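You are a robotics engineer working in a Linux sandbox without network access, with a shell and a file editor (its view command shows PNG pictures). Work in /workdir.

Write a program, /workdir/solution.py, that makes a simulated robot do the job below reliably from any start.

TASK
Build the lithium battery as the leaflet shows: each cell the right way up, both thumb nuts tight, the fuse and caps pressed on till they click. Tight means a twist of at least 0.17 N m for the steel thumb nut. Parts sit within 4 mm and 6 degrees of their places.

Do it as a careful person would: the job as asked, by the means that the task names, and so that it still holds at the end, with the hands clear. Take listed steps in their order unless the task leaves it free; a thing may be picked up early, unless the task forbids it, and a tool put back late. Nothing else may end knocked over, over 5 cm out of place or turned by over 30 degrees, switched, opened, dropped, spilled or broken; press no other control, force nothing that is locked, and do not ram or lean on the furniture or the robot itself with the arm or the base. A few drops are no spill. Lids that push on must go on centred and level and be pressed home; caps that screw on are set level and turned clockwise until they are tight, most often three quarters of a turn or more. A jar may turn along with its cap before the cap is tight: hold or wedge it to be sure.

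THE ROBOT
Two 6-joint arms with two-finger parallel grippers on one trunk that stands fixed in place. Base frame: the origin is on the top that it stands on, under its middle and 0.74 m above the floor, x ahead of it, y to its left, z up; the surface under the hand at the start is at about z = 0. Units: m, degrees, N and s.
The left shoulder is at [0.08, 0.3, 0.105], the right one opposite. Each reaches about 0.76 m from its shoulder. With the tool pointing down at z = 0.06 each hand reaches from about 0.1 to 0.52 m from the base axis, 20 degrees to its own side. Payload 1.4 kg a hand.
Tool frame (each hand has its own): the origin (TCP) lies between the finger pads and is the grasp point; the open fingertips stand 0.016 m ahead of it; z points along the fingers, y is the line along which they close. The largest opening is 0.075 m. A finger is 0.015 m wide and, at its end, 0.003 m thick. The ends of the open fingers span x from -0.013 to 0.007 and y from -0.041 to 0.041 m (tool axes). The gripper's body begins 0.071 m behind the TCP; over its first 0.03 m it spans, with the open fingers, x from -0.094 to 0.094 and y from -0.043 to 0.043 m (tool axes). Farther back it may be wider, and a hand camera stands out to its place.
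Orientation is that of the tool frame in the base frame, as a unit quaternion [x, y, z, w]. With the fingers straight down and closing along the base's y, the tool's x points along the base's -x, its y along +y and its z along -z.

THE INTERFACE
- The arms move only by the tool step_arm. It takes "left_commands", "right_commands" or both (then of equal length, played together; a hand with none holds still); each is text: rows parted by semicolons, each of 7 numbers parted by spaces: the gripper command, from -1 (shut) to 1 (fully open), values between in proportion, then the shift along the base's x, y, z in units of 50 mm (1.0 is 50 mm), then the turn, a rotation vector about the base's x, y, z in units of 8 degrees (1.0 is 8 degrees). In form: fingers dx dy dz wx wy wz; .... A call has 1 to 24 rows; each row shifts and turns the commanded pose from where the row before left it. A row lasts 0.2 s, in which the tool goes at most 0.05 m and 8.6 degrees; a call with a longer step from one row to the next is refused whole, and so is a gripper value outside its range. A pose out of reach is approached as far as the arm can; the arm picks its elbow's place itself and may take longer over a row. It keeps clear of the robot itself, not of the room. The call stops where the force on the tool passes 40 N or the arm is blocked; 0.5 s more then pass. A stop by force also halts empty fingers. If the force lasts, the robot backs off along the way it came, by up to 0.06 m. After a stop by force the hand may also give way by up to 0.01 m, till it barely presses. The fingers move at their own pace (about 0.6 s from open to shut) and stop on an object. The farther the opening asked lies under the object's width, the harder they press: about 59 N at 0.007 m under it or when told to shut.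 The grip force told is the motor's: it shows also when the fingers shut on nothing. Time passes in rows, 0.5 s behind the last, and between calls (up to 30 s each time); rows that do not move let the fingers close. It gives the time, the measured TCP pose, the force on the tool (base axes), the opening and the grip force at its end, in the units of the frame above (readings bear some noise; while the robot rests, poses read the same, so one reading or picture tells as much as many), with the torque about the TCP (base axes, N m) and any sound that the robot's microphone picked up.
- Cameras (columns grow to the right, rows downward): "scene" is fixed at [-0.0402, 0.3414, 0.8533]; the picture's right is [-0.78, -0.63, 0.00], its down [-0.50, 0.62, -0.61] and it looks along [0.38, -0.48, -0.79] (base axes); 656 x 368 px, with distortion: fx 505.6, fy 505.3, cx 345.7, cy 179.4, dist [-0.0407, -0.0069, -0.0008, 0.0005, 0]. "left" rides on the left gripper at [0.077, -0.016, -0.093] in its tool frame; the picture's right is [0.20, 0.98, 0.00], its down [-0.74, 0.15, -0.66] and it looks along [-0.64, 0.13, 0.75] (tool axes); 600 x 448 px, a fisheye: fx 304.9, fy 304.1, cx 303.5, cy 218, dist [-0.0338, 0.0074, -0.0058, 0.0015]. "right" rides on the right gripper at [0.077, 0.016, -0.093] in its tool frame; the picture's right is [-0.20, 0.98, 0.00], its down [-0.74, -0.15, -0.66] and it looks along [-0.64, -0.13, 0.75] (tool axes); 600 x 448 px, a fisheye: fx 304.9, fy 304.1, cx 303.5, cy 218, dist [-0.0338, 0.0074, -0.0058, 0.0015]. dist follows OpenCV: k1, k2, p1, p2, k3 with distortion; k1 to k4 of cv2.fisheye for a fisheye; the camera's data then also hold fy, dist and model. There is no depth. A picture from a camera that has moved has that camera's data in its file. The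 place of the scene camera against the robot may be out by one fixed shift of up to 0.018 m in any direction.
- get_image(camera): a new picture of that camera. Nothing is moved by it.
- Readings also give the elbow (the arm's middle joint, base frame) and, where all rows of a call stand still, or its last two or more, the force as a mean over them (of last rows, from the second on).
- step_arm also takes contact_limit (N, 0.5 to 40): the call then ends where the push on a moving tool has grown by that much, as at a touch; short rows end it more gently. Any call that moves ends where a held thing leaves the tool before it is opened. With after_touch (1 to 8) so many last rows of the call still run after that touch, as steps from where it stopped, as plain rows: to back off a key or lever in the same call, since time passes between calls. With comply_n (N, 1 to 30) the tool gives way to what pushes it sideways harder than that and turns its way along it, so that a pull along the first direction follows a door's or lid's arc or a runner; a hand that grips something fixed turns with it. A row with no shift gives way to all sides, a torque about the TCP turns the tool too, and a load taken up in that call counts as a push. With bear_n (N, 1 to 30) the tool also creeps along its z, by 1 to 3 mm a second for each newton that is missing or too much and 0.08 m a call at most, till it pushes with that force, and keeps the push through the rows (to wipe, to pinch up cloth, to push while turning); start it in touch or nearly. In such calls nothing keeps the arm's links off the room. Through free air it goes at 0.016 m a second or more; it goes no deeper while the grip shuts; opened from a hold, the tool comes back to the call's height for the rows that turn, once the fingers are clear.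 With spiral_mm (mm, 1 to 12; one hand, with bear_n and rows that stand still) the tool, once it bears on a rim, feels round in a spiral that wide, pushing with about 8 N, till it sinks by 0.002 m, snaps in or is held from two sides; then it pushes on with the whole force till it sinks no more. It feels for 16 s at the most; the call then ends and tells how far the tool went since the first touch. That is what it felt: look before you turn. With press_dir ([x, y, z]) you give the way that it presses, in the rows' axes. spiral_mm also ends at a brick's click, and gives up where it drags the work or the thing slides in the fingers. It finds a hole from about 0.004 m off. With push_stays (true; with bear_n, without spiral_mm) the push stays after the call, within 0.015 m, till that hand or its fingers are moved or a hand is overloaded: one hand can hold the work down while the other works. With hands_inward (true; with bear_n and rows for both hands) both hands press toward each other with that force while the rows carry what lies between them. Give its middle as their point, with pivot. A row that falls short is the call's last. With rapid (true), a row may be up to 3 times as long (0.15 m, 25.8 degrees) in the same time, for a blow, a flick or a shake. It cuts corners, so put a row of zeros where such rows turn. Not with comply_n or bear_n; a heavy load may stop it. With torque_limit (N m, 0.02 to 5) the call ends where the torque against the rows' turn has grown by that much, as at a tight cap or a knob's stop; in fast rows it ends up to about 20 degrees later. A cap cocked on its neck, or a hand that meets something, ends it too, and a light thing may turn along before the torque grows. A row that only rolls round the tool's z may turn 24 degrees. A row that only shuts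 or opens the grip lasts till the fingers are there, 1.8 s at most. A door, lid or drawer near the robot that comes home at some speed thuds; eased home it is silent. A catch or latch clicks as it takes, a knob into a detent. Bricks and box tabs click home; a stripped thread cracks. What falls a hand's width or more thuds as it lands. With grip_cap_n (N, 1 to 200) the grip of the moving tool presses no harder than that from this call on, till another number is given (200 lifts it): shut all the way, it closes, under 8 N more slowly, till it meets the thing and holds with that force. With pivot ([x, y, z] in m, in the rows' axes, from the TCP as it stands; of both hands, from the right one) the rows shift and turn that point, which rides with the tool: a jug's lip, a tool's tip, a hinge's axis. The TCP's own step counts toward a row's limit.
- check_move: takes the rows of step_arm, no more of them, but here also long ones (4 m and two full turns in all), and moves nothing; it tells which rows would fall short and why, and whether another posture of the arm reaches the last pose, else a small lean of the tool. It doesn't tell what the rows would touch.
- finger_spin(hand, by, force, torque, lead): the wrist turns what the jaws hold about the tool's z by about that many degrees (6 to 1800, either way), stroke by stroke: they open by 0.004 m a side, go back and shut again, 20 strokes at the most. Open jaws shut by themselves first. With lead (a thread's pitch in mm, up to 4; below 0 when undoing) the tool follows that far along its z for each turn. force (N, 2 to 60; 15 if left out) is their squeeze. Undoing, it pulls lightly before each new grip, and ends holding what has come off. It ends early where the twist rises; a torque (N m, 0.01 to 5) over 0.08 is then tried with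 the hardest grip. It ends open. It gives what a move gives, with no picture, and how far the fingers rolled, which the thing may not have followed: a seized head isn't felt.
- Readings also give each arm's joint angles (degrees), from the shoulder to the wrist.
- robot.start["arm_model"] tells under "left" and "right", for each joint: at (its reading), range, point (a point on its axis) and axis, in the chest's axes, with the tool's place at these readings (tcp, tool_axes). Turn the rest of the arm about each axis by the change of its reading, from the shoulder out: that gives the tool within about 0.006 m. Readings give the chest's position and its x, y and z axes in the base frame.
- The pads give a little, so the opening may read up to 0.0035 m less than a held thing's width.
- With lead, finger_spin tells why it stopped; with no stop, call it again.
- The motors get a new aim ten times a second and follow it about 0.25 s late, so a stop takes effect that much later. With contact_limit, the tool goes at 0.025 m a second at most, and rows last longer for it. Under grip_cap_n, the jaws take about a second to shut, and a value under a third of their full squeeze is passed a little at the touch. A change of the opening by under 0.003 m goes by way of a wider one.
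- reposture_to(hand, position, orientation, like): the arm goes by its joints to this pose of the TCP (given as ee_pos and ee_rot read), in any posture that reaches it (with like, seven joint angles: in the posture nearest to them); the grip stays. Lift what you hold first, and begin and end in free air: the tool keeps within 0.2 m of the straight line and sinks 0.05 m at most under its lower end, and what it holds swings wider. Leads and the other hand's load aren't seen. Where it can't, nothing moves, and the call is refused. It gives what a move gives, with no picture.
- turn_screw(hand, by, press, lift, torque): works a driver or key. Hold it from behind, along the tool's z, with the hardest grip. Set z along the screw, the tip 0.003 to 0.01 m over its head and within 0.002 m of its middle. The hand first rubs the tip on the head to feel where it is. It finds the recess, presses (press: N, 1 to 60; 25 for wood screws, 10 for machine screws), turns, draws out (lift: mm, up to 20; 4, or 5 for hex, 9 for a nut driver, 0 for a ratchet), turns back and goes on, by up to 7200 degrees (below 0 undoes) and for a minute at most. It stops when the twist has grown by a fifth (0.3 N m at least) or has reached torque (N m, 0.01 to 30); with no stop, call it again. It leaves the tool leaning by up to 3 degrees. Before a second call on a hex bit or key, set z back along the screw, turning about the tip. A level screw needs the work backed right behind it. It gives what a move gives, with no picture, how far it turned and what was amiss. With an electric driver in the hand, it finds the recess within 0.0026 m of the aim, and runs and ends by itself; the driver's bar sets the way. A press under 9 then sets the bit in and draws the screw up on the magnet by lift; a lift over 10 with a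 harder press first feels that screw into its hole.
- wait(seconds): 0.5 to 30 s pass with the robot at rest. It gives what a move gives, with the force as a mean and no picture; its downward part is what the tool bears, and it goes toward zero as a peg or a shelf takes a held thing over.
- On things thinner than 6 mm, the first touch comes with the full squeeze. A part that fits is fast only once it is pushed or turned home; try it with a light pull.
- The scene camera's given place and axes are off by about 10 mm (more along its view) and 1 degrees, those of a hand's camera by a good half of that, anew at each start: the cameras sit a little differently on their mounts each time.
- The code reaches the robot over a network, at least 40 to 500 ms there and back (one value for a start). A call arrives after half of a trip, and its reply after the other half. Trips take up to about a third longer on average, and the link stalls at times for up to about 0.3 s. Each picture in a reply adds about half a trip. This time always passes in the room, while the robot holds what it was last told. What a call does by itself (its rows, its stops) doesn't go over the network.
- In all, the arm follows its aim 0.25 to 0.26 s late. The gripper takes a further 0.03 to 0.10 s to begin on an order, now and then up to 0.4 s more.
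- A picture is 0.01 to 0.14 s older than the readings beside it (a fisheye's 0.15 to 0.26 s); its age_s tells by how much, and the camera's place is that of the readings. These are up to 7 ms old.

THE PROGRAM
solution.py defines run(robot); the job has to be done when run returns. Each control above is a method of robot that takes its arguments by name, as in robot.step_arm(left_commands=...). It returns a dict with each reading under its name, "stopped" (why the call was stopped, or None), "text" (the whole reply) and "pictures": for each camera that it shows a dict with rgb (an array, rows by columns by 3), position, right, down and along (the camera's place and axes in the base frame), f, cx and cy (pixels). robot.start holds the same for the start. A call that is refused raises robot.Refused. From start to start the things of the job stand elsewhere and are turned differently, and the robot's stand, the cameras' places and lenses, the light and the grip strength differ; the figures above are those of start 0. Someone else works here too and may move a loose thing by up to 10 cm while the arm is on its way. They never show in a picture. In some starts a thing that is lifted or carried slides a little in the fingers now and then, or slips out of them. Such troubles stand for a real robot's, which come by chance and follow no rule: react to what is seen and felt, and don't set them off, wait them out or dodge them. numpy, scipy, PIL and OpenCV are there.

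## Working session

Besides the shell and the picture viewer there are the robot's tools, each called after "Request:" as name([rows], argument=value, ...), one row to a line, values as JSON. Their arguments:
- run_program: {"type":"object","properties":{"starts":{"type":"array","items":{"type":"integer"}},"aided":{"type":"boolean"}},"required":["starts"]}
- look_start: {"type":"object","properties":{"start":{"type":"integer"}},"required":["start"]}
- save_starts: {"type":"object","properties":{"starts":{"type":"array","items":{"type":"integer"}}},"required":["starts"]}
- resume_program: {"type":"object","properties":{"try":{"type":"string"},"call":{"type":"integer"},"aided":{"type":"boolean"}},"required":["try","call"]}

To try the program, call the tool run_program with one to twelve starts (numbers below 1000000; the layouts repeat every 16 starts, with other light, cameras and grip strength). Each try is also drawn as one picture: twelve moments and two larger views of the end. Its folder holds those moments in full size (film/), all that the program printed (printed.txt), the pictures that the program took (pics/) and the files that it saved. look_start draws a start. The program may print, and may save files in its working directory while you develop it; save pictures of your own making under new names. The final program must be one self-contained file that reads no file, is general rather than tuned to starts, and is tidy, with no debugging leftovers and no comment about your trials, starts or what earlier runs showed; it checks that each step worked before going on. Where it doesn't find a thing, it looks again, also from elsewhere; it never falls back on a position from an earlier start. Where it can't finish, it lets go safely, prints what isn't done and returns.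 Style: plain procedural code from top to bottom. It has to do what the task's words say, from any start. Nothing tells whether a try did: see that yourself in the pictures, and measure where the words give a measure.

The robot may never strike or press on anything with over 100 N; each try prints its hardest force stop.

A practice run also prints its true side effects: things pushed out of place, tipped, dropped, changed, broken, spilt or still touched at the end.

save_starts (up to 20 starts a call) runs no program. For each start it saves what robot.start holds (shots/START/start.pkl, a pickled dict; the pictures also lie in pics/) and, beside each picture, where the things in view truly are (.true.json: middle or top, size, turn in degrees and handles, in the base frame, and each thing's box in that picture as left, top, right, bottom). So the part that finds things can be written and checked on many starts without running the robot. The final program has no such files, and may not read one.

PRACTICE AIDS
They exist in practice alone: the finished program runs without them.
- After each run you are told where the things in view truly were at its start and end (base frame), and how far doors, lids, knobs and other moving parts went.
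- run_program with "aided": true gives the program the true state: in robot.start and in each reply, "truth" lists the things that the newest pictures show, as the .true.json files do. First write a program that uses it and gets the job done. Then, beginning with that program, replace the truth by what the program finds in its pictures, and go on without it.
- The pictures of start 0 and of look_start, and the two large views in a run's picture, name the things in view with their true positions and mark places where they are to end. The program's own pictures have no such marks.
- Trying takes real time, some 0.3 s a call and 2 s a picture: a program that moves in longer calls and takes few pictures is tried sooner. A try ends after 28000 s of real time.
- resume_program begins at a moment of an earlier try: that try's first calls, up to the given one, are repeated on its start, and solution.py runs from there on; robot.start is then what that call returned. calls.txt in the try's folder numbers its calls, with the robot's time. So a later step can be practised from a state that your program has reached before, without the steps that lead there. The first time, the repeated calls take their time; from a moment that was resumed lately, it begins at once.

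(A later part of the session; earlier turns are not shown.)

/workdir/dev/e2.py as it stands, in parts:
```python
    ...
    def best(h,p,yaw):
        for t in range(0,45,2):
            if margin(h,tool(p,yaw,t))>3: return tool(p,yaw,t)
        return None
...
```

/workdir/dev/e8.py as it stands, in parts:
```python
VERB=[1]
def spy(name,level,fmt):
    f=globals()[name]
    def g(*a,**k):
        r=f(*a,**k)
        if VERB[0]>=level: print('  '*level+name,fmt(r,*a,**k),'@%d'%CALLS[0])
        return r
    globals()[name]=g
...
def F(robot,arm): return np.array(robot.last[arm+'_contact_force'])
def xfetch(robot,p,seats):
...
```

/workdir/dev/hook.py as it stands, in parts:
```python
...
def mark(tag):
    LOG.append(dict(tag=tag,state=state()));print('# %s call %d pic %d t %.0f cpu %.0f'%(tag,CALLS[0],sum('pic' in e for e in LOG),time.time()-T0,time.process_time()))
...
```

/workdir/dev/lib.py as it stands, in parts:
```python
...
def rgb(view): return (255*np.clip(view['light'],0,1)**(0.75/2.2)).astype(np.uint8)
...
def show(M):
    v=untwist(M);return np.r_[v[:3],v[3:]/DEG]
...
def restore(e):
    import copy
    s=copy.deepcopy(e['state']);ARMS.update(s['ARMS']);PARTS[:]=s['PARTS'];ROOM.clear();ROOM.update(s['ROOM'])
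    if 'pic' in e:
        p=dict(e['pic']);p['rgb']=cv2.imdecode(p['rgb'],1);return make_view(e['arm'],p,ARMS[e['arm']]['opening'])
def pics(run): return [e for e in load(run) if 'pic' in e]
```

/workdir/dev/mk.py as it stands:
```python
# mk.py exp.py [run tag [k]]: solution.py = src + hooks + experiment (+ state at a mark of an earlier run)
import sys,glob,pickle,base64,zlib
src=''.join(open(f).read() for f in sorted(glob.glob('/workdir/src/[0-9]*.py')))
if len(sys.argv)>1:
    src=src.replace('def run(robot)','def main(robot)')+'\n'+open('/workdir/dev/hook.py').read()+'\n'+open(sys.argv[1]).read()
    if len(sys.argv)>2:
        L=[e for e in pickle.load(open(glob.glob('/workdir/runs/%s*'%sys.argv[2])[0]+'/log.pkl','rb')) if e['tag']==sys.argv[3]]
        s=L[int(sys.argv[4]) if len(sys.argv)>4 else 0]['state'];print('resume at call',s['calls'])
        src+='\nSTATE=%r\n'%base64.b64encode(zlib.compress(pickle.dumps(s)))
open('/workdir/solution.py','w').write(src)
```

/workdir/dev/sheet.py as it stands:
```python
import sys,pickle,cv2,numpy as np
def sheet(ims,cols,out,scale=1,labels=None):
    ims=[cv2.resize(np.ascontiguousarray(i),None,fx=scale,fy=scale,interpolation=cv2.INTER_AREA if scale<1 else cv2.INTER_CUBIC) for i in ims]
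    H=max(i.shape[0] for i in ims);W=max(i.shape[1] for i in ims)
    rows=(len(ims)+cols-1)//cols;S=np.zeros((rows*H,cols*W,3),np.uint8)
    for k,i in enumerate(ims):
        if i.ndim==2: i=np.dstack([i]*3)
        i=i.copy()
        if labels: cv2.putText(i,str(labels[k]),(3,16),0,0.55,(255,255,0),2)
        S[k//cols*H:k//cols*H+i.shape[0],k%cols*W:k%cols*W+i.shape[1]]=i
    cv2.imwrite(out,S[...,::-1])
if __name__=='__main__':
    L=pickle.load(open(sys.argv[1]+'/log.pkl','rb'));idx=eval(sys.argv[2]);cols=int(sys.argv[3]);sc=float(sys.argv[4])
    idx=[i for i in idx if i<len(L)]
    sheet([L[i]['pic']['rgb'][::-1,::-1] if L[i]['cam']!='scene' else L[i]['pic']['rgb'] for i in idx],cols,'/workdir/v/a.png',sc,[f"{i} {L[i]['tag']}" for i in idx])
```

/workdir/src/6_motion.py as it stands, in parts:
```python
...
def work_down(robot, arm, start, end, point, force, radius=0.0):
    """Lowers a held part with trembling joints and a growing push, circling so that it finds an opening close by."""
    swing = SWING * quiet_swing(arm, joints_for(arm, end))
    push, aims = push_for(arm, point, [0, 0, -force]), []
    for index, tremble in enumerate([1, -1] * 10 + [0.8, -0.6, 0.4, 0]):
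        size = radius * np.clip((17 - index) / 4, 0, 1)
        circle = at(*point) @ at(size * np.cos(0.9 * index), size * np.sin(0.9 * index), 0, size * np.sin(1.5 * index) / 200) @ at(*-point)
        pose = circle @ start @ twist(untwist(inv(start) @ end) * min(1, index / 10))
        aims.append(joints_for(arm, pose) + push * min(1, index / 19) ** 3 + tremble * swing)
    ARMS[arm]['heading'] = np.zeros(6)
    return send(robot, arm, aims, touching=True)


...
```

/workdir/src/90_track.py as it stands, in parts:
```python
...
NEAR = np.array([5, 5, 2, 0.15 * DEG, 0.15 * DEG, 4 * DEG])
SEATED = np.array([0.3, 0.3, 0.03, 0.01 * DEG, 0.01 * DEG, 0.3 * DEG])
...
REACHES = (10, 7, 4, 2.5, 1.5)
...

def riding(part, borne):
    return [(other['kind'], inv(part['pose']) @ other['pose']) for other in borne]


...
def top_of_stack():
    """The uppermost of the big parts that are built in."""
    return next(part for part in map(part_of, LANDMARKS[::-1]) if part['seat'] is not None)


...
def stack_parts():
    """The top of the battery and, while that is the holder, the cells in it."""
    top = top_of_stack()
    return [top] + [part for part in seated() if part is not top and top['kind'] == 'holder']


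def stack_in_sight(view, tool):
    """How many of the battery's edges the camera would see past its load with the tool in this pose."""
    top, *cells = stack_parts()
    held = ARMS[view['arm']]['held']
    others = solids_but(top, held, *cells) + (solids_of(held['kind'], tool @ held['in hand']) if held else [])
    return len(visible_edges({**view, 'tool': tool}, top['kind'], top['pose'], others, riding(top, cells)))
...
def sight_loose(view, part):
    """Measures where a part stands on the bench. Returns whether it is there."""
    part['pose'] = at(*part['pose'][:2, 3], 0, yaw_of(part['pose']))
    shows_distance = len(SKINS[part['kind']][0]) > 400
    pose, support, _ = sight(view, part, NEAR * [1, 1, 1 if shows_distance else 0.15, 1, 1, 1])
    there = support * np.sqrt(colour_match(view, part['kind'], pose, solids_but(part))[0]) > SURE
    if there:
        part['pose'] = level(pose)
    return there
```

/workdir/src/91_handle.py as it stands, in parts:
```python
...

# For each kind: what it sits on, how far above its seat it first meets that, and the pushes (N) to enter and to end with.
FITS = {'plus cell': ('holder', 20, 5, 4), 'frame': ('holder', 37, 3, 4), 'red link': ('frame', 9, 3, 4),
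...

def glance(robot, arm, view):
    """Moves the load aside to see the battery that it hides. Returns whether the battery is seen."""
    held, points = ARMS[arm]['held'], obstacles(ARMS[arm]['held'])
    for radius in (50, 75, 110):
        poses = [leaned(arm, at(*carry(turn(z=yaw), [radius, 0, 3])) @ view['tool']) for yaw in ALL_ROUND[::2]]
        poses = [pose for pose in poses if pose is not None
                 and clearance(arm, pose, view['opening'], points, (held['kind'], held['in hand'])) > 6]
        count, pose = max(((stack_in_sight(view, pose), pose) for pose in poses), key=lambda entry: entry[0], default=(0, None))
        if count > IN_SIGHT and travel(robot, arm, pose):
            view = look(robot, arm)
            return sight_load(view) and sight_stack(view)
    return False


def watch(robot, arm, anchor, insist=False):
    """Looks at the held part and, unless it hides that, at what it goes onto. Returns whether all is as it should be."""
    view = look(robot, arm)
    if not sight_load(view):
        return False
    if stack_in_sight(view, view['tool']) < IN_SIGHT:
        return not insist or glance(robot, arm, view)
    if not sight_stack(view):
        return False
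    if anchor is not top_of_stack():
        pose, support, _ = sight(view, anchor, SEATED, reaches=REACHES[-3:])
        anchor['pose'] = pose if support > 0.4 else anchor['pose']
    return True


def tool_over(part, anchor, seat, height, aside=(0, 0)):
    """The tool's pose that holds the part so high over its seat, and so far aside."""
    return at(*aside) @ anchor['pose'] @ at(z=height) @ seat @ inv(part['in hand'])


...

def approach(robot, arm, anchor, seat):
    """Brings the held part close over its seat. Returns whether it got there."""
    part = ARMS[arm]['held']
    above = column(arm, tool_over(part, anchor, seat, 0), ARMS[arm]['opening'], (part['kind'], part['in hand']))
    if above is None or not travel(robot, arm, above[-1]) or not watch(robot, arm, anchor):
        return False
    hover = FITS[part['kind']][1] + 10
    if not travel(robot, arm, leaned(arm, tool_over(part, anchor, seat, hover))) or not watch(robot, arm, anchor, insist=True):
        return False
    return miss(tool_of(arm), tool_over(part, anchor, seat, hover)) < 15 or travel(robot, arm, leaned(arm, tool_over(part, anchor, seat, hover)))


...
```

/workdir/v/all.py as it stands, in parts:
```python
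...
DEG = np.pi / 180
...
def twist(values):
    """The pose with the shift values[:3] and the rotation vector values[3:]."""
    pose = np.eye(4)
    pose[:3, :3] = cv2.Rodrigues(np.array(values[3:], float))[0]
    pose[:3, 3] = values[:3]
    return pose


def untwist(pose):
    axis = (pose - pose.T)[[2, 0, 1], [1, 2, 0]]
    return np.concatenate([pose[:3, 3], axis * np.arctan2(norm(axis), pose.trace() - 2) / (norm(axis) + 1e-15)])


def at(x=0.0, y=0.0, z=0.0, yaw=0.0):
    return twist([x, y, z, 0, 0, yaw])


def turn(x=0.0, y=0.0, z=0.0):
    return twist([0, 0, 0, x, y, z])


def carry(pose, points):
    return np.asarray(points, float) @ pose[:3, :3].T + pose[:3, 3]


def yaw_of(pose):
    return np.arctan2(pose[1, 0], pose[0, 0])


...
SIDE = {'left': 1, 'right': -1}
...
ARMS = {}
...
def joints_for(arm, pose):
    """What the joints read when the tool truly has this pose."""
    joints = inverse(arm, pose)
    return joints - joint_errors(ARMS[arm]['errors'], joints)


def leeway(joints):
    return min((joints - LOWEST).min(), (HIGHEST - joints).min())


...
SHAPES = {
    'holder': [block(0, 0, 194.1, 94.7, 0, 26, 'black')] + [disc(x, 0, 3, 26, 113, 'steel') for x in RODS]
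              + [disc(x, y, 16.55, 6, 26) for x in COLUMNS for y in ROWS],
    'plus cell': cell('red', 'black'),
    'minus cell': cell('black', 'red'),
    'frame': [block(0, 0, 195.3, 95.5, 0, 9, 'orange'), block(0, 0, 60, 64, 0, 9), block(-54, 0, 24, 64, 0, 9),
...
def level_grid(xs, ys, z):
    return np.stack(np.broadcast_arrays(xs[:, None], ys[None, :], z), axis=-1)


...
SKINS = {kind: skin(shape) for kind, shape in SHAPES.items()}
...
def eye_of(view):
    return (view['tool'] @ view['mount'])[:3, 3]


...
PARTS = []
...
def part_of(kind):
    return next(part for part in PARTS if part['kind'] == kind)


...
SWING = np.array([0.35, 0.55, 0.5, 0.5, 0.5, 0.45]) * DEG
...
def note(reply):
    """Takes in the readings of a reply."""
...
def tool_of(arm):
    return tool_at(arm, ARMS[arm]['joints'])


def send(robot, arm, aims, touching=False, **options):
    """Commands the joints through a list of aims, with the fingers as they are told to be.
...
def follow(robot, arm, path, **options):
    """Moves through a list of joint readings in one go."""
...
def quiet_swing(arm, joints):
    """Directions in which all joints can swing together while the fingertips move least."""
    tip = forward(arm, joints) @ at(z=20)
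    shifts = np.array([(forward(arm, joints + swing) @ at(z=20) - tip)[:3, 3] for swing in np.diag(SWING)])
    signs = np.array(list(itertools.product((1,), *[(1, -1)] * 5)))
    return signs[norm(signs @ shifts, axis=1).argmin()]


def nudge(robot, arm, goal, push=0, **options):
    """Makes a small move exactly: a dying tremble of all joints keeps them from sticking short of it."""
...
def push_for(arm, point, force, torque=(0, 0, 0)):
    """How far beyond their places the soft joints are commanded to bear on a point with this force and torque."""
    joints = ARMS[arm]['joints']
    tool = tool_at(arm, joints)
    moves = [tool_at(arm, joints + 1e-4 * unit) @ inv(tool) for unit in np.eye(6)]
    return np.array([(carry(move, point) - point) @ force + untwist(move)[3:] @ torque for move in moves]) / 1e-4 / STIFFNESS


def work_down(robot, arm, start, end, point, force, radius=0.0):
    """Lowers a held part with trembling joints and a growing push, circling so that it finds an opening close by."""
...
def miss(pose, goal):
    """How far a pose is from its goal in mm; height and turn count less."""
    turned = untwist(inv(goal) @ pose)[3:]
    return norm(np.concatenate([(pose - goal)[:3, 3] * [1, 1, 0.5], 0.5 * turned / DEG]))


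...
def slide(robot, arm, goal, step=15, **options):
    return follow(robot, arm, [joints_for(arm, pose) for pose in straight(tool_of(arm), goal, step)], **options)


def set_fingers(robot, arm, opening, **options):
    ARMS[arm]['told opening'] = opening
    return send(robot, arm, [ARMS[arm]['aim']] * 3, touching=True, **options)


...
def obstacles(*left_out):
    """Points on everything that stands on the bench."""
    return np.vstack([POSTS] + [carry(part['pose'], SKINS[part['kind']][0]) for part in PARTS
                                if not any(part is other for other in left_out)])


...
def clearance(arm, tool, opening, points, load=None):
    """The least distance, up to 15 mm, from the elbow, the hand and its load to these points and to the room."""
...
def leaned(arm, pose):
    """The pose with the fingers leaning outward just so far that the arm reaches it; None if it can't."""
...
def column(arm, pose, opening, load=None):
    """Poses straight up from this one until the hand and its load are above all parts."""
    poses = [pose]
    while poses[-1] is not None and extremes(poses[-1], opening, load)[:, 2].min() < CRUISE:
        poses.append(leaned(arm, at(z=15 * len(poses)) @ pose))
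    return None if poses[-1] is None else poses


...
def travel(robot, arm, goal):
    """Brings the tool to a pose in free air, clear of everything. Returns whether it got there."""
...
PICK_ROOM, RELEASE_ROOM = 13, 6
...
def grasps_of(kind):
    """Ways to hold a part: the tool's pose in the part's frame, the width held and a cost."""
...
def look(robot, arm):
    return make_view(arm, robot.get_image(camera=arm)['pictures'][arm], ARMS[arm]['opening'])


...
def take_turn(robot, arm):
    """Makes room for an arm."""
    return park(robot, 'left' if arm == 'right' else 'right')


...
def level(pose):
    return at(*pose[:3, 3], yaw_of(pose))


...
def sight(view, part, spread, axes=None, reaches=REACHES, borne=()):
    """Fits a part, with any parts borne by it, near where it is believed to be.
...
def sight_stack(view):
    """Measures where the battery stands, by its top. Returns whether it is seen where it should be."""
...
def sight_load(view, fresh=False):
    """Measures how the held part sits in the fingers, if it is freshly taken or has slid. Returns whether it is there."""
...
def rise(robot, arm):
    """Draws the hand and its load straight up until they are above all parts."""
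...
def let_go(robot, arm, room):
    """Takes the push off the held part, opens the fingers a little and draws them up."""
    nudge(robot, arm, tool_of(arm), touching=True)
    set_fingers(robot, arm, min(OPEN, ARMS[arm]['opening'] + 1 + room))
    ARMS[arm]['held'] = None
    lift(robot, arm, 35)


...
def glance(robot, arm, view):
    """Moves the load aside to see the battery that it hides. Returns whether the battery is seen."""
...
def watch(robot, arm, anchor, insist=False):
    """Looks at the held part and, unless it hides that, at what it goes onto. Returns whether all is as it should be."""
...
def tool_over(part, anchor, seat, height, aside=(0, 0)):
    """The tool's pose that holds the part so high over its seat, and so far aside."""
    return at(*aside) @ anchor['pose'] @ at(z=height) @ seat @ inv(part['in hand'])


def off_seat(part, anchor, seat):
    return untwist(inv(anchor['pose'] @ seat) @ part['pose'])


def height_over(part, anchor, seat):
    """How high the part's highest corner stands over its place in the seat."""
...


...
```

```bash
cd /workdir; cat dev/x0.py > dev/e8.py; cat >> dev/e8.py <<'E'
def dev(robot):
    note(robot.start);VERB[0]=2
    arm='right';p=ARMS[arm]['held'];A=part_of('holder');seat=p['to'];mouth=13.3
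    v=look(robot,arm);sight_load(v);sight_stack(v)
    h=off_seat(p,A,seat)[2];ray=carry(p['pose'],[0,0,12])-eye_of(v)
    p['pose']=at(*ray*(mouth-h)/ray[2])@p['pose'];p['in hand']=inv(v['tool'])@p['pose'];height_over(p,A,seat)
    for _ in range(3):
        nudge(robot,arm,tool_over(p,A,seat,mouth+3));watch(robot,arm,A);height_over(p,A,seat)
        if miss(tool_of(arm),tool_over(p,A,seat,mouth+3))<1.0: break
    work_down(robot,arm,tool_over(p,A,seat,mouth+2),tool_over(p,A,seat,mouth-4),p['pose'][:3,3],2,1.6)
    print(F(robot,arm),watch(robot,arm,A));height_over(p,A,seat);mark('on')
    base=tool_of(arm);pt=p['pose'][:3,3].copy()
    for f in ((2,0),(-2,0),(0,2),(0,-2),(0,0)):
        nudge(robot,arm,base,push_for(arm,pt,[*f,-3]),touching=True);watch(robot,arm,A);print(f,(tool_of(arm)-base)[:3,3],F(robot,arm));height_over(p,A,seat)
    mark('tested')
E
python3 dev/mk.py dev/e8.py 027 "on"
```

```text
resume at call 476
```

Request:
resume_program(try="027_start0", call=476)

```text
start 0: the program ran to its end; ended at 1016 s after 17 calls; force stops 0; side effects: bat nut0 is still touched; picture: runs/029_start0/film.png
truly, at the start (base frame, m): 
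truly, at the end (base frame, m): black cell holder middle [0.358, -0.092, 0.057], turned -89.0 degrees; lithium cell middle [0.337, -0.11, 0.041], turned -134.0 degrees; lithium cell middle [0.38, -0.037, 0.041], turned -175.0 degrees; lithium cell middle [0.338, -0.147, 0.041], turned -167.0 degrees; lithium cell middle [0.335, -0.038, 0.041], turned 61.0 degrees; lithium cell middle [0.335, -0.074, 0.041], turned -145.0 degrees; lithium cell middle [0.38, -0.073, 0.041], turned 32.0 degrees; orange cell frame middle [0.357, -0.091, 0.081], turned -89.0 degrees; red terminal link middle [0.355, -0.037, 0.095], turned -89.0 degrees; black terminal link middle [0.358, -0.145, 0.095], turned -88.0 degrees; grey battery cover middle [0.358, -0.091, 0.101], turned -89.0 degrees; steel thumb nut middle [0.366, -0.184, 0.117], turned 96.0 degrees; steel thumb nut middle [0.22, -0.17, 0.009], turned 108.0 degrees; yellow block fuse middle [0.256, -0.128, 0.013], turned -96.0 degrees; red terminal cap middle [0.215, -0.11, 0.009], turned -108.0 degrees; black terminal cap middle [0.267, -0.207, 0.009], turned -101.0 degrees
    height_over 13.3 [-1.8 -0.8 13.3  0.1 -0.1  0.2] @477
    height_over 15.4 [-1.5 -1.7 15.3 -0.3  0.1  0.1] @479
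    height_over 16.4 [-0.5 -0.3 16.4  0.   0.1  0.1] @481
[-2.1 -0.7  2. ] True
    height_over 13.6 [ 0.9  2.7 13.4  0.9  0.2  0. ] @483
# on call 483 pic 4 t 29 cpu 1
(2, 0) [ 7.  -2.  -2.2] [-1.7  0.  -0.3]
    height_over 11.7 [ 2.1  9.1 11.3  2.1 -0.3 -0.2] @485
(-2, 0) [ 4.3 -1.4 -2.1] [ 3.  -0.3  0.7]
    height_over 11.4 [ 2.3  9.3 11.1  1.7 -0.3  0.1] @487
(0, 2) [ 5.2 -0.6 -1.8] [ 1.5 -0.8 -0.6]
    height_over 11.6 [ 2.2  9.1 11.2  2.1 -0.2  0. ] @489
(0, -2) [ 5.  -8.4 -4.3] [-0.4  0.2  1.4]
    height_over 9.2 [ 8.3  7.9  8.8  1.7 -1.7 -0.2] @491
(0, 0) [ 3.3 -6.  -4.4] [ 0.6 -0.2  0.3]
    height_over 8.9 [ 8.   6.7  8.6  1.  -1.5 -0.3] @493
# tested call 493 pic 9 t 70 cpu 3
```

```bash
cd /workdir; export OMP_NUM_THREADS=1; cat > dev/t11.py <<'E'
exec(open('/workdir/dev/lib.py').read())
ims=[]
for run,ks in(('027',[2,3,4,5,6,7]),('029',[2,3,4,8])):
    P=pics(run)
    for k in ks:
        v=restore(P[k]);ims.append(cv2.resize(rgb(v)[135:255,245:365],None,fx=3.6,fy=3.6,interpolation=cv2.INTER_CUBIC)[::-1,::-1])
v=restore(pics('024')[9]);ims.append(cv2.resize(rgb(v)[140:220,340:420],None,fx=5.4,fy=5.4,interpolation=cv2.INTER_CUBIC)[::-1,::-1])
v=restore(pics('025')[19]);ims.append(cv2.resize(rgb(v)[135:215,220:300],None,fx=5.4,fy=5.4,interpolation=cv2.INTER_CUBIC)[::-1,::-1])
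sheet(ims,4,'/workdir/v/a.png',1.0,[str(i) for i in range(len(ims))])
E
python3 dev/t11.py
```

```text
(no output)
```

View /workdir/v/a.png

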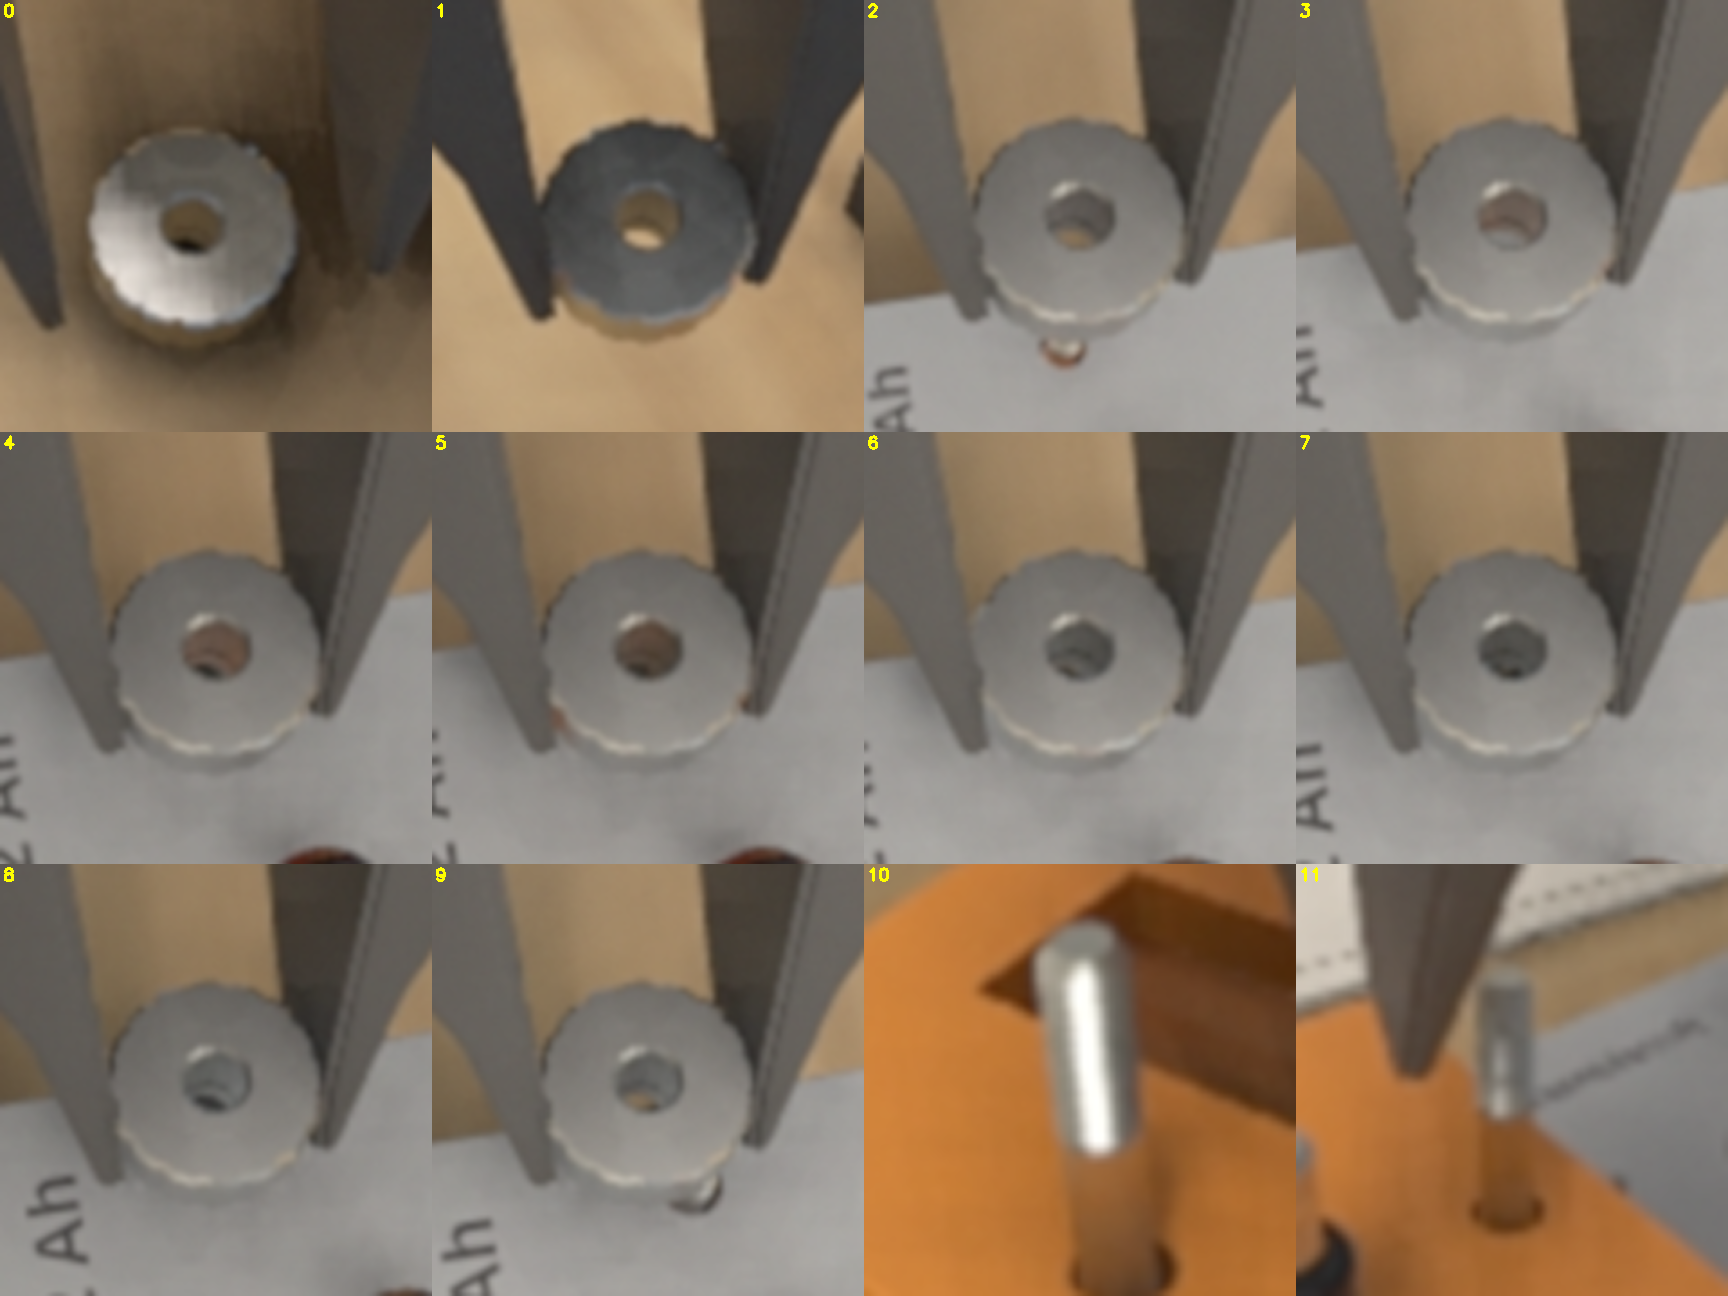

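```bash
cd /workdir; cat dev/x0.py > dev/e8.py; cat >> dev/e8.py <<'E'
def spiral(robot,arm,pose,point,force,r0,r1,n=24,turns=2,spin=0):
    swing=SWING*quiet_swing(arm,joints_for(arm,pose));push=push_for(arm,point,[0,0,-force]);aims=[]
    for i in range(n):
        s=i/(n-1);r=r0+(r1-r0)*s;a=2*np.pi*turns*s
        aims.append(joints_for(arm,at(*point)@at(r*np.cos(a),r*np.sin(a),0,spin*s)@at(*-point)@pose)+push*min(1,(i+1)/3)+(-1)**i*swing*min(1,(n-1-i)/3))
    ARMS[arm]['heading']=np.zeros(6);return send(robot,arm,aims,touching=True)
def dev(robot):
    note(robot.start);VERB[0]=2
    arm='right';p=ARMS[arm]['held'];A=part_of('holder');seat=p['to'];mouth=13.3
    v=look(robot,arm);sight_load(v);sight_stack(v)
    h=off_seat(p,A,seat)[2];ray=carry(p['pose'],[0,0,12])-eye_of(v)
    p['pose']=at(*ray*(mouth-h)/ray[2])@p['pose'];p['in hand']=inv(v['tool'])@p['pose'];height_over(p,A,seat)
    for _ in range(3):
        nudge(robot,arm,tool_over(p,A,seat,mouth+2));watch(robot,arm,A);height_over(p,A,seat)
        if miss(tool_of(arm),tool_over(p,A,seat,mouth+2))<1.0: break
    for r0,r1,sp in((0,0,0),(0,1.5,0),(1.5,2.5,0),(2.5,0,0),(0,0,-12*DEG),(0,1.5,-12*DEG)):
        spiral(robot,arm,tool_over(p,A,seat,mouth),p['pose'][:3,3],2.5,r0,r1,spin=sp)
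        print(r0,r1,F(robot,arm),watch(robot,arm,A))
        if height_over(p,A,seat)<11.5: break
    mark('on')
E
python3 dev/mk.py dev/e8.py 027 "on"
```

```text
resume at call 476
```

Request:
resume_program(try="027_start0", call=476)

```text
start 0: the program ran to its end; ended at 1002 s after 7 calls; force stops 0; side effects: bat nut0 is still touched; picture: runs/030_start0/film.png
truly, at the start (base frame, m): 
truly, at the end (base frame, m): black cell holder middle [0.358, -0.092, 0.057], turned -89.0 degrees; lithium cell middle [0.337, -0.11, 0.041], turned -134.0 degrees; lithium cell middle [0.38, -0.037, 0.041], turned -175.0 degrees; lithium cell middle [0.338, -0.147, 0.041], turned -167.0 degrees; lithium cell middle [0.335, -0.038, 0.041], turned 61.0 degrees; lithium cell middle [0.335, -0.074, 0.041], turned -145.0 degrees; lithium cell middle [0.38, -0.073, 0.041], turned 32.0 degrees; orange cell frame middle [0.357, -0.091, 0.081], turned -89.0 degrees; red terminal link middle [0.355, -0.037, 0.095], turned -89.0 degrees; black terminal link middle [0.358, -0.146, 0.095], turned -88.0 degrees; grey battery cover middle [0.358, -0.091, 0.101], turned -89.0 degrees; steel thumb nut middle [0.36, -0.178, 0.116], turned 96.0 degrees; steel thumb nut middle [0.22, -0.17, 0.009], turned 108.0 degrees; yellow block fuse middle [0.256, -0.128, 0.013], turned -96.0 degrees; red terminal cap middle [0.215, -0.11, 0.009], turned -108.0 degrees; black terminal cap middle [0.267, -0.207, 0.009], turned -101.0 degrees
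    height_over 13.3 [-1.8 -0.8 13.3  0.1 -0.1  0.2] @477
    height_over 14.5 [-1.1 -1.5 14.5 -0.2  0.1  0.2] @479
    height_over 15.9 [-0.5 -0.1 15.9 -0.   0.1  0. ] @481
0 0 [-0.5  1.4 -0.9] True
    height_over 8.1 [ 2.3  0.2  7.9 -0.5 -0.7  0.1] @483
# on call 483 pic 4 t 22 cpu 1
```

```bash
cd /workdir
cat dev/x0.py > dev/e8.py; cat >> dev/e8.py <<'E'
def turning(part,pose):
    points=obstacles(part);best=(0,)
    yaws=np.arange(48)*7.5*DEG
    for (grasp,width,cost),arm in itertools.product(grasps_of('nut'),SIDE):
        ok=[leeway(joints_for(arm,pose@at(yaw=y)@grasp))>4*DEG and clearance(arm,pose@at(yaw=y)@grasp,width+9,points)>3 for y in yaws]
        runs=[(next((n for n in range(48) if not ok[(i+n)%48]),48),i) for i in range(48)];n,i=max(runs)
        print(arm,round(np.arcsin(grasp[2,0])/DEG),n*7.5,end='; ')
        if n-10*cost>best[0]: best=(n-10*cost,arm,grasp,yaws[i],yaws[i]+(n-1)*7.5*DEG)
    return best[1:]
def dev(robot):
    note(robot.start);VERB[0]=2
    arm='right';p=ARMS[arm]['held'];A=part_of('holder');seat=p['to']
    p.update(seat=seat,pose=A['pose']@at(z=7.5)@seat);let_go(robot,arm,10);rise(robot,arm)
    pose=level(A['pose']@at(z=3.5)@seat)
    arm,grasp,lo,hi=turning(p,pose);print('\n',arm,lo/DEG,hi/DEG)
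    ARMS[arm]['told opening']=34
    print(travel(robot,arm,leaned(arm,at(z=25)@pose@at(yaw=hi)@grasp)));v=look(robot,arm);print(sight_stack(v))
    pose=level(A['pose']@at(z=3.5)@seat);slide(robot,arm,pose@at(yaw=hi)@grasp)
    mark('ready')
    for k in range(22):
        v=look(robot,arm);sight_stack(v);pose=level(A['pose']@at(z=3.5)@seat)
        p['pose']=A['pose']@at(z=max(0,7-k*.5))@seat;q,s,n=sight(v,p,np.array([.2,.2,4,.001,.001,.001]));
        txt='%d h %s s%.2f off%s'%(k,show(inv(A['pose']@seat)@q)[:3],s,show(inv(pose@at(yaw=hi)@grasp)@v['tool'])[:3])
        set_fingers(robot,arm,0,grip_cap_n=12);txt+=' w%.1f g%.1f'%(ARMS[arm]['opening'],robot.last[arm+'_grip_force'])
        Y=np.linspace(hi,lo,int((hi-lo)/(7.5*DEG))+1);J=[joints_for(arm,pose@at(yaw=y)@grasp) for y in Y]
        push=push_for(arm,pose[:3,3],[0,0,0]);follow(robot,arm,J[1:]+J[-1:],touching=True)
        T=np.array(robot.last[arm+'_wrist_torque']);lag=yaw_of(inv(pose@at(yaw=lo))@tool_of(arm)@inv(grasp))/DEG
        print(txt,'lag %.1f'%lag,'T %.2f'%T[2],F(robot,arm),'w%.1f g%.1f @%d'%(ARMS[arm]['opening'],robot.last[arm+'_grip_force'],CALLS[0]))
        set_fingers(robot,arm,34);follow(robot,arm,J[::-1]+J[:1]);mark('stroke')
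        if lag>1.2: break
E
python3 dev/mk.py dev/e8.py 030 "on"
```

```text
resume at call 483
```

Request:
resume_program(try="030_start0", call=483)

```text
start 0: the program ran to its end; ended at 1254 s after 86 calls; force stops 0; side effects: none; picture: runs/031_start0/film.png
truly, at the start (base frame, m): 
truly, at the end (base frame, m): black cell holder middle [0.358, -0.092, 0.057], turned -89.0 degrees; lithium cell middle [0.337, -0.11, 0.041], turned -134.0 degrees; lithium cell middle [0.38, -0.037, 0.041], turned -175.0 degrees; lithium cell middle [0.338, -0.147, 0.041], turned -167.0 degrees; lithium cell middle [0.336, -0.038, 0.041], turned 61.0 degrees; lithium cell middle [0.335, -0.074, 0.041], turned -145.0 degrees; lithium cell middle [0.38, -0.073, 0.041], turned 32.0 degrees; orange cell frame middle [0.358, -0.092, 0.086], turned -89.0 degrees; red terminal link middle [0.356, -0.037, 0.095], turned -89.0 degrees; black terminal link middle [0.359, -0.146, 0.095], turned -88.0 degrees; grey battery cover middle [0.359, -0.093, 0.106], turned -89.0 degrees; steel thumb nut middle [0.36, -0.178, 0.107], turned 105.0 degrees; steel thumb nut middle [0.22, -0.17, 0.009], turned 108.0 degrees; yellow block fuse middle [0.256, -0.128, 0.013], turned -96.0 degrees; red terminal cap middle [0.215, -0.11, 0.009], turned -108.0 degrees; black terminal cap middle [0.267, -0.207, 0.009], turned -101.0 degrees
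left 0 0.0; right 0 240.0; left -8 0.0; right -8 232.5; left 10 0.0; right 10 52.5; left -16 0.0; right -16 202.5; left 20 0.0; right 20 52.5; left -24 0.0; right -24 187.5; left -32 0.0; right -32 180.0; left -40 37.5; right -40 172.5; 
 right 352.5 585.0
True
True
# ready call 492 pic 1 t 35 cpu 1
0 h [ 0.  -0.   4.1] s0.53 off[-1.  -0.8  1.9] w23.6 g10.8 lag 0.9 T 0.00 [-0.3  0.7  1.3] w23.4 g10.2 @496
# stroke call 499 pic 2 t 65 cpu 1
1 h [ 0.1 -0.1  3.7] s0.52 off[2.5 0.5 0.1] w22.4 g16.5 lag 1.0 T 0.00 [ 0.   0.2 -0.2] w22.4 g16.5 @503
# stroke call 506 pic 3 t 88 cpu 2
2 h [0.  0.  3.2] s0.53 off[ 1.2 -1.2  0.1] w23.3 g11.0 lag 1.0 T 0.02 [ 0.5  1.2 -0.4] w23.3 g10.0 @510
# stroke call 513 pic 4 t 107 cpu 2
3 h [ 0.  -0.1  2.3] s0.53 off[-1.  -1.9 -0.7] w22.6 g14.6 lag 0.7 T 0.04 [ 0.6  0.3 -0.2] w22.5 g13.1 @517
# stroke call 520 pic 5 t 126 cpu 2
4 h [-0.   0.1  1.9] s0.48 off[ 0.6 -0.1  0.4] w23.0 g13.6 lag 0.4 T 0.00 [ 1.9 -0.3  0.7] w22.9 g12.5 @524
# stroke call 527 pic 6 t 147 cpu 2
5 h [ 0.  -0.   0.9] s0.55 off[ 1.7 -0.2 -0.7] w23.1 g9.4 lag 0.6 T -0.02 [ 0.3 -0.1  0.8] w23.1 g8.8 @531
# stroke call 534 pic 7 t 170 cpu 2
6 h [-0.   0.   0.2] s0.51 off[ 2.  -0.5  0.4] w22.8 g15.6 lag 0.6 T 0.05 [ 0.6  0.8 -0.7] w22.8 g15.4 @538
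# stroke call 541 pic 8 t 193 cpu 3
7 h [-0.   0.1 -0.2] s0.58 off[-2.  -0.6  0.3] w23.2 g14.3 lag 1.1 T -0.01 [ 0.6 -0.3  0.2] w23.1 g13.7 @545
# stroke call 548 pic 9 t 214 cpu 3
8 h [-0.   0.  -0.6] s0.57 off[ 1.8 -1.7 -1. ] w22.8 g15.1 lag 0.8 T 0.05 [1.3 0.7 1.2] w22.6 g14.1 @552
# stroke call 555 pic 10 t 237 cpu 3
9 h [ 0.1 -0.  -1.3] s0.57 off[ 1.8 -0.6  0.9] w23.3 g13.8 lag 0.6 T 0.08 [ 0.2 -0.1  0.1] w22.6 g10.9 @559
# stroke call 562 pic 11 t 258 cpu 3
10 h [-0.3  0.5 -0.2] s0.42 off[-0.9 -1.3  0.8] w23.8 g9.8 lag 1.7 T 0.10 [ 0.6 -0.4  0.6] w22.4 g10.8 @566
# stroke call 569 pic 12 t 277 cpu 3
```

```bash
cd /workdir
python3 - <<'E'
p='src/6_motion.py';s=open(p).read()
a=s.index("    for index, tremble in enumerate([1, -1] * 10");b=s.index("    ARMS[arm]['heading'] = np.zeros(6)\n    return send(robot, arm, aims, touching=True)")
s=s[:a]+"""    for index, tremble in enumerate([1, -1] * 10 + [0.8, -0.6, 0.4, 0]):
        size = radius * np.clip(min((index - 3) / 6, (21 - index) / 4), 0, 1)
        circle = at(*point) @ at(size * np.cos(0.9 * index), size * np.sin(0.9 * index), 0, size * np.sin(1.5 * index) / 200) @ at(*-point)
        pose = circle @ start @ twist(untwist(inv(start) @ end) * min(1, index / 6))
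        aims.append(joints_for(arm, pose) + push * min(1, index / 19) ** 2 + tremble * swing)
"""+s[b:]
open(p,'w').write(s)

p='src/91_handle.py';s=open(p).read()
a=s.index("# For each kind: what it sits on");b=s.index("def glance")
s=s[:a]+'''# For each kind: what it sits on, how far above its seat it first meets that, and the push (N) that it enters with.
FITS = {'plus cell': ('holder', 20, 5.5), 'frame': ('holder', 37, 4), 'red link': ('frame', 9, 3.5), 'cover': ('holder', 28, 4),
        'nut': ('holder', 8, 3), 'fuse': ('cover', 8, 4), 'red cap': ('red link', 13, 4), 'black cap': ('black link', 13, 4)}
FITS.update({'minus cell': FITS['plus cell'], 'black link': FITS['red link'], 'wide link': FITS['red link']})
IN_SIGHT = 110
COVER_TOP = SHAPES['cover'][0][6]


'''+s[b:]
a=s.index("    if anchor is not top_of_stack():\n        pose, support, _");b=s.index("def tool_over")
s=s[:a]+'''    top = top_of_stack()
    if anchor is not top:
        pose, support, count = sight(view, anchor, SEATED, reaches=REACHES[-3:])
        if support > 0.45 and count > 20:
            anchor.update(pose=pose, seat=top['seat'] @ inv(top['pose']) @ pose)
    return True


'''+s[b:]
a=s.index("def approach")
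s=s[:a]+'''def gauge(robot, arm, goal):
    """Stands a small part on the cover for a moment, which shows just how far from the camera it is held."""
    part, cover = ARMS[arm]['held'], part_of('cover')
    points, load = obstacles(part), (part['kind'], part['in hand'])
    spots = carry(cover['pose'], level_grid(np.arange(-84, 85, 7), np.arange(-35, 36, 7), COVER_TOP).reshape(-1, 3))
    for spot in sorted(spots, key=lambda spot: norm(spot - goal[:3, 3])):
        tool = at(*spot - goal[:3, 3]) @ goal @ inv(part['in hand'])
        if all(leeway(joints_for(arm, at(z=height) @ tool)) > DEG and clearance(arm, at(z=height) @ tool, part['width'], points, load) > 6
               for height in (7, 16, 25)) and travel(robot, arm, at(z=7) @ tool):
            break
    else:
        return True
    work_down(robot, arm, at(z=5) @ tool, tool, spot, 3.5)
    view = look(robot, arm)
    if not sight_load(view) or not sight_stack(view):
        return False
    ray = carry(part['pose'], [0, 0, 12]) - eye_of(view)
    shift = ray * (COVER_TOP - (inv(cover['pose']) @ part['pose'])[2, 3]) / ray[2]
    if norm(shift) < 8:
        part['in hand'] = inv(view['tool']) @ at(*shift) @ part['pose']
    slide(robot, arm, at(z=25) @ tool)
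    return True


def approach(robot, arm, anchor, seat):
    """Brings the held part close over its seat. Returns whether it got there."""
    part = ARMS[arm]['held']
    above = column(arm, tool_over(part, anchor, seat, 0), ARMS[arm]['opening'], (part['kind'], part['in hand']))
    if above is None or not travel(robot, arm, above[-1]) or not watch(robot, arm, anchor):
        return False
    if is_small(part) and not gauge(robot, arm, anchor['pose'] @ seat):
        return False
    hover = FITS[part['kind']][1] + 10
    if not travel(robot, arm, leaned(arm, tool_over(part, anchor, seat, hover))) or not watch(robot, arm, anchor, insist=True):
        return False
    return miss(tool_of(arm), tool_over(part, anchor, seat, hover)) < 15 or travel(robot, arm, leaned(arm, tool_over(part, anchor, seat, hover)))


def enter(robot, arm, anchor, seat):
    """Feels the held part into the mouth of its seat, trying round about if need be. Returns whether it is in."""
    part = ARMS[arm]['held']
    _, mouth, force = FITS[part['kind']]
    for ahead, across, radius in ((0, 0, 1.5), (0, 0, 2.5), (2, 0, 2), (-2, 0, 2), (0, 2, 2), (0, -2, 2), (4, 0, 2), (-4, 0, 2)):
        aside = carry(turn(z=yaw_of(tool_of(arm))), [ahead, across, 0])[:2]
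        for _ in range(3):
            nudge(robot, arm, tool_over(part, anchor, seat, mouth + 3, aside))
            if not watch(robot, arm, anchor):
                return False
            if miss(tool_of(arm), tool_over(part, anchor, seat, mouth + 3, aside)) < 1.4:
                break
        work_down(robot, arm, tool_over(part, anchor, seat, mouth + 2, aside), tool_over(part, anchor, seat, mouth - 1, aside),
                  part['pose'][:3, 3], force, radius)
        if not watch(robot, arm, anchor):
            return False
        if height_over(part, anchor, seat) < mouth - 4 and norm(off_seat(part, anchor, seat)[:2]) < 4.5:
            return True
    return False


def push_home(robot, arm, anchor, seat):
    """Works the part down into its seat. Returns whether it is there."""
    part = ARMS[arm]['held']
    for force in (4, 6, 9):
        start = tool_over(part, anchor, seat, max(0, off_seat(part, anchor, seat)[2] - 2))
        work_down(robot, arm, start, tool_over(part, anchor, seat, 0), part['pose'][:3, 3], force)
        if not watch(robot, arm, anchor):
            return False
        if height_over(part, anchor, seat) < 3.5:
            return True
    return False


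def leave(robot, arm, anchor, seat):
    """Lets go of the part in its seat and looks at it. Returns whether it sits right."""
    part = ARMS[arm]['held']
    part.update(seat=anchor['seat'] @ seat, pose=anchor['pose'] @ seat)
    let_go(robot, arm, RELEASE_ROOM)
    view = look(robot, arm)
    if not sight_stack(view):
        return False
    if part is top_of_stack():
        base = untwist(inv(level(anchor['pose'])) @ anchor['pose'])
        return abs(anchor['pose'][2, 3]) < 5 and norm(base[3:]) < 2.5 * DEG
    pose, support, _ = sight(view, part, SEATED * [1, 1, 30, 1, 1, 1])
    return support > 0.33 and norm(untwist(inv(part['pose']) @ pose)[:3]) < 6
'''
open(p,'w').write(s)

p='src/90_track.py';s=open(p).read()
s=s.replace("""    shows_distance = len(SKINS[part['kind']][0]) > 400
    pose, support, _ = sight(view, part, NEAR * [1, 1, 1 if shows_distance else 0.15, 1, 1, 1])
""","""    pose, support, _ = sight(view, part, NEAR * [1, 1, 0.15 if is_small(part) else 1, 1, 1, 1])
""")
s=s.replace('''def riding(''','''def is_small(part):
    """Whether a part is too small for its size in a picture to tell how far away it is."""
    return part['kind'] in ('nut', 'fuse', 'red cap', 'black cap')


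def riding(''')
open(p,'w').write(s)
E
cat > src/92_nuts.py <<'E'


# ---------------------------------------------------------------- turning the thumb nuts
# Angles here count clockwise, seen from above.

LIGHT_GRIP, HARD_GRIP, CLEAR_OF_NUT = 14, 200, 34
SNUG, TIGHT = 0.11, 0.27


def nut_pose(nut):
    """A nut halfway down its thread, where the fingers stay while it turns."""
    return level(nut['pose']) @ at(z=-2.5)


def plan_strokes(nut):
    """The arm, the grasp and the first and last angle of the longest stroke about the nut's rod; or None."""
    points, pose, best = obstacles(nut), nut_pose(nut), (20 * DEG, None)
    angles = np.arange(48) * 7.5 * DEG
    for (grasp, _, cost), arm in itertools.product(grasps_of('nut'), SIDE):
        tools = [pose @ at(yaw=-angle) @ grasp for angle in angles]
        free = [min(leeway(joints_for(arm, at(z=z) @ tool)) for z in (0, 6)) > 3 * DEG
                and clearance(arm, tool, CLEAR_OF_NUT, points) > 3 for tool in tools]
        count, first = max((np.argmin(np.append(np.roll(free, -first), False)), first) for first in range(48))
        if angles[count - 1] * (count > 0) - cost > best[0]:
            best = angles[count - 1] - cost, {'arm': arm, 'grasp': grasp, 'first': angles[first], 'last': angles[first] + angles[count - 1]}
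    return best[1]


def on_nut(nut, strokes, angle):
    return nut_pose(nut) @ at(yaw=-angle) @ strokes['grasp']


def angle_of(nut, strokes):
    """The angle at which the tool stands."""
    middle = (strokes['first'] + strokes['last']) / 2
    return middle - yaw_of(tool_of(strokes['arm']) @ inv(on_nut(nut, strokes, middle)))


def swing_to(robot, nut, strokes, angle, step=7.5 * DEG, **options):
    """Turns the tool about the rod."""
    start = angle_of(nut, strokes)
    angles = np.append(np.linspace(start, angle, int(abs(angle - start) / step) + 2)[1:], angle)
    return follow(robot, strokes['arm'], [joints_for(strokes['arm'], on_nut(nut, strokes, angle)) for angle in angles], **options)


def go_to_nut(robot, nut):
    """Puts open fingers round a nut on its rod. Returns the plan of the strokes, or None."""
    strokes = plan_strokes(nut)
    if strokes is None or not take_turn(robot, strokes['arm']):
        return None
    arm, middle = strokes['arm'], (strokes['first'] + strokes['last']) / 2
    ARMS[arm]['told opening'] = CLEAR_OF_NUT + 4
    for height in (30, 0):
        pose = leaned(arm, at(z=height) @ on_nut(nut, strokes, middle)) if height else on_nut(nut, strokes, middle)
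        if pose is None or not travel(robot, arm, pose) or not sight_stack(look(robot, arm)):
            return None
    return strokes


def grip_nut(robot, nut, strokes, angle, force):
    """Opens the fingers, turns them to an angle and shuts them again. Returns whether they hold the nut."""
    arm = strokes['arm']
    if ARMS[arm]['told opening'] < CLEAR_OF_NUT:
        set_fingers(robot, arm, CLEAR_OF_NUT)
    swing_to(robot, nut, strokes, angle)
    set_fingers(robot, arm, 0, grip_cap_n=force)
    return abs(ARMS[arm]['opening'] - 23) < 3


def twist_felt(reply, arm):
    return reply[arm + '_wrist_torque'][2]
E
cat dev/x0.py > dev/e8.py; cat >> dev/e8.py <<'E'
spy('gauge',1,lambda r,robot,arm,g:'%s %s'%(r,show(ARMS[arm]['held']['in hand'])[:3]))
def dev(robot):
    note(robot.start);VERB[0]=2
    N=[q for q in PARTS if q['kind']=='nut']
    for p,x in zip(N,(86,-86)):
        a=xfetch(robot,p,[at(x,0,105.7)]);assert enter(robot,*a);leave(robot,*a);mark('placed nut');print(show(part_of('holder')['seat']))
    for p in N: s=plan_strokes(p);print(s['arm'],np.arcsin(s['grasp'][2,0])/DEG,(s['last']-s['first'])/DEG)
E
sed -i "s/spy('pick',1,\(.*\)show(p\['in hand'\]@w\['grasp'\]) if r/spy('pick',1,\1(show(p['in hand']@w['grasp']),show(p['in hand'])[:3]) if r/" dev/e8.py; sed -i 's/if r else .....$/&/' dev/e8.py
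python3 dev/mk.py dev/e8.py 026 "placed cover"
```

```text
resume at call 453
```

Request:
resume_program(try="026_start0", call=453)

```text
start 0: the program ran to its end; ended at 1065 s after 63 calls; force stops 0; side effects: bat nut0 is still touched; picture: runs/032_start0/film.png
truly, at the start (base frame, m): 
truly, at the end (base frame, m): black cell holder middle [0.358, -0.092, 0.057], turned -89.0 degrees; lithium cell middle [0.337, -0.11, 0.041], turned -134.0 degrees; lithium cell middle [0.38, -0.037, 0.041], turned -175.0 degrees; lithium cell middle [0.338, -0.147, 0.041], turned -167.0 degrees; lithium cell middle [0.335, -0.038, 0.041], turned 61.0 degrees; lithium cell middle [0.335, -0.074, 0.041], turned -145.0 degrees; lithium cell middle [0.38, -0.073, 0.041], turned 32.0 degrees; orange cell frame middle [0.357, -0.091, 0.081], turned -89.0 degrees; red terminal link middle [0.355, -0.037, 0.095], turned -89.0 degrees; black terminal link middle [0.358, -0.146, 0.095], turned -88.0 degrees; grey battery cover middle [0.358, -0.091, 0.101], turned -89.0 degrees; steel thumb nut middle [0.365, -0.177, 0.122], turned -83.0 degrees; steel thumb nut middle [0.22, -0.17, 0.009], turned 108.0 degrees; yellow block fuse middle [0.256, -0.128, 0.013], turned -96.0 degrees; red terminal cap middle [0.215, -0.11, 0.009], turned -108.0 degrees; black terminal cap middle [0.267, -0.207, 0.009], turned -101.0 degrees
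  pick True nut right c0.88 tilt-8 w22.6 (array([ 0.7, -0.3,  0.3,  0. ,  0.3,  0. ]), array([ 2.5, -0.3, 21.6])) @464
  gauge True [ 4.   0.  19.5] @470
  approach True @472
# hover nut call 472 pic 7 t 43 cpu 3
    height_over 5.5 [-0.3  0.5  5.4  0.   0.4  0.1] @476
    height_over 5.0 [-0.6 -0.   5.   0.3  0.2 -0. ] @484
    height_over 7.2 [-1.7  0.9  7.2  0.1  0.1  0.2] @488
    height_over 7.2 [ 3.2 -0.7  7.2 -0.1  0.  -0.4] @494
    height_over 7.3 [-0.9 -3.1  7.2  0.2  0.1 -0. ] @500
    height_over 7.4 [0.2 3.7 7.3 0.3 0.  0.1] @504
    height_over 7.2 [-5.  -1.4  7.1  0.2 -0.  -0.3] @510
    height_over 7.2 [ 5.  -0.1  7.2  0.1 -0.1  0.1] @516
  enter False @516
Traceback (most recent call last):
  File "solution.py", line 1534, in run
    dev(w)
    ~~~^^^
  File "solution.py", line 1567, in dev
    a=xfetch(robot,p,[at(x,0,105.7)]);assert enter(robot,*a);leave(robot,*a);mark('placed nut');print(show(part_of('holder')['seat']))
                                             ~~~~~^^^^^^^^^^
AssertionError
```

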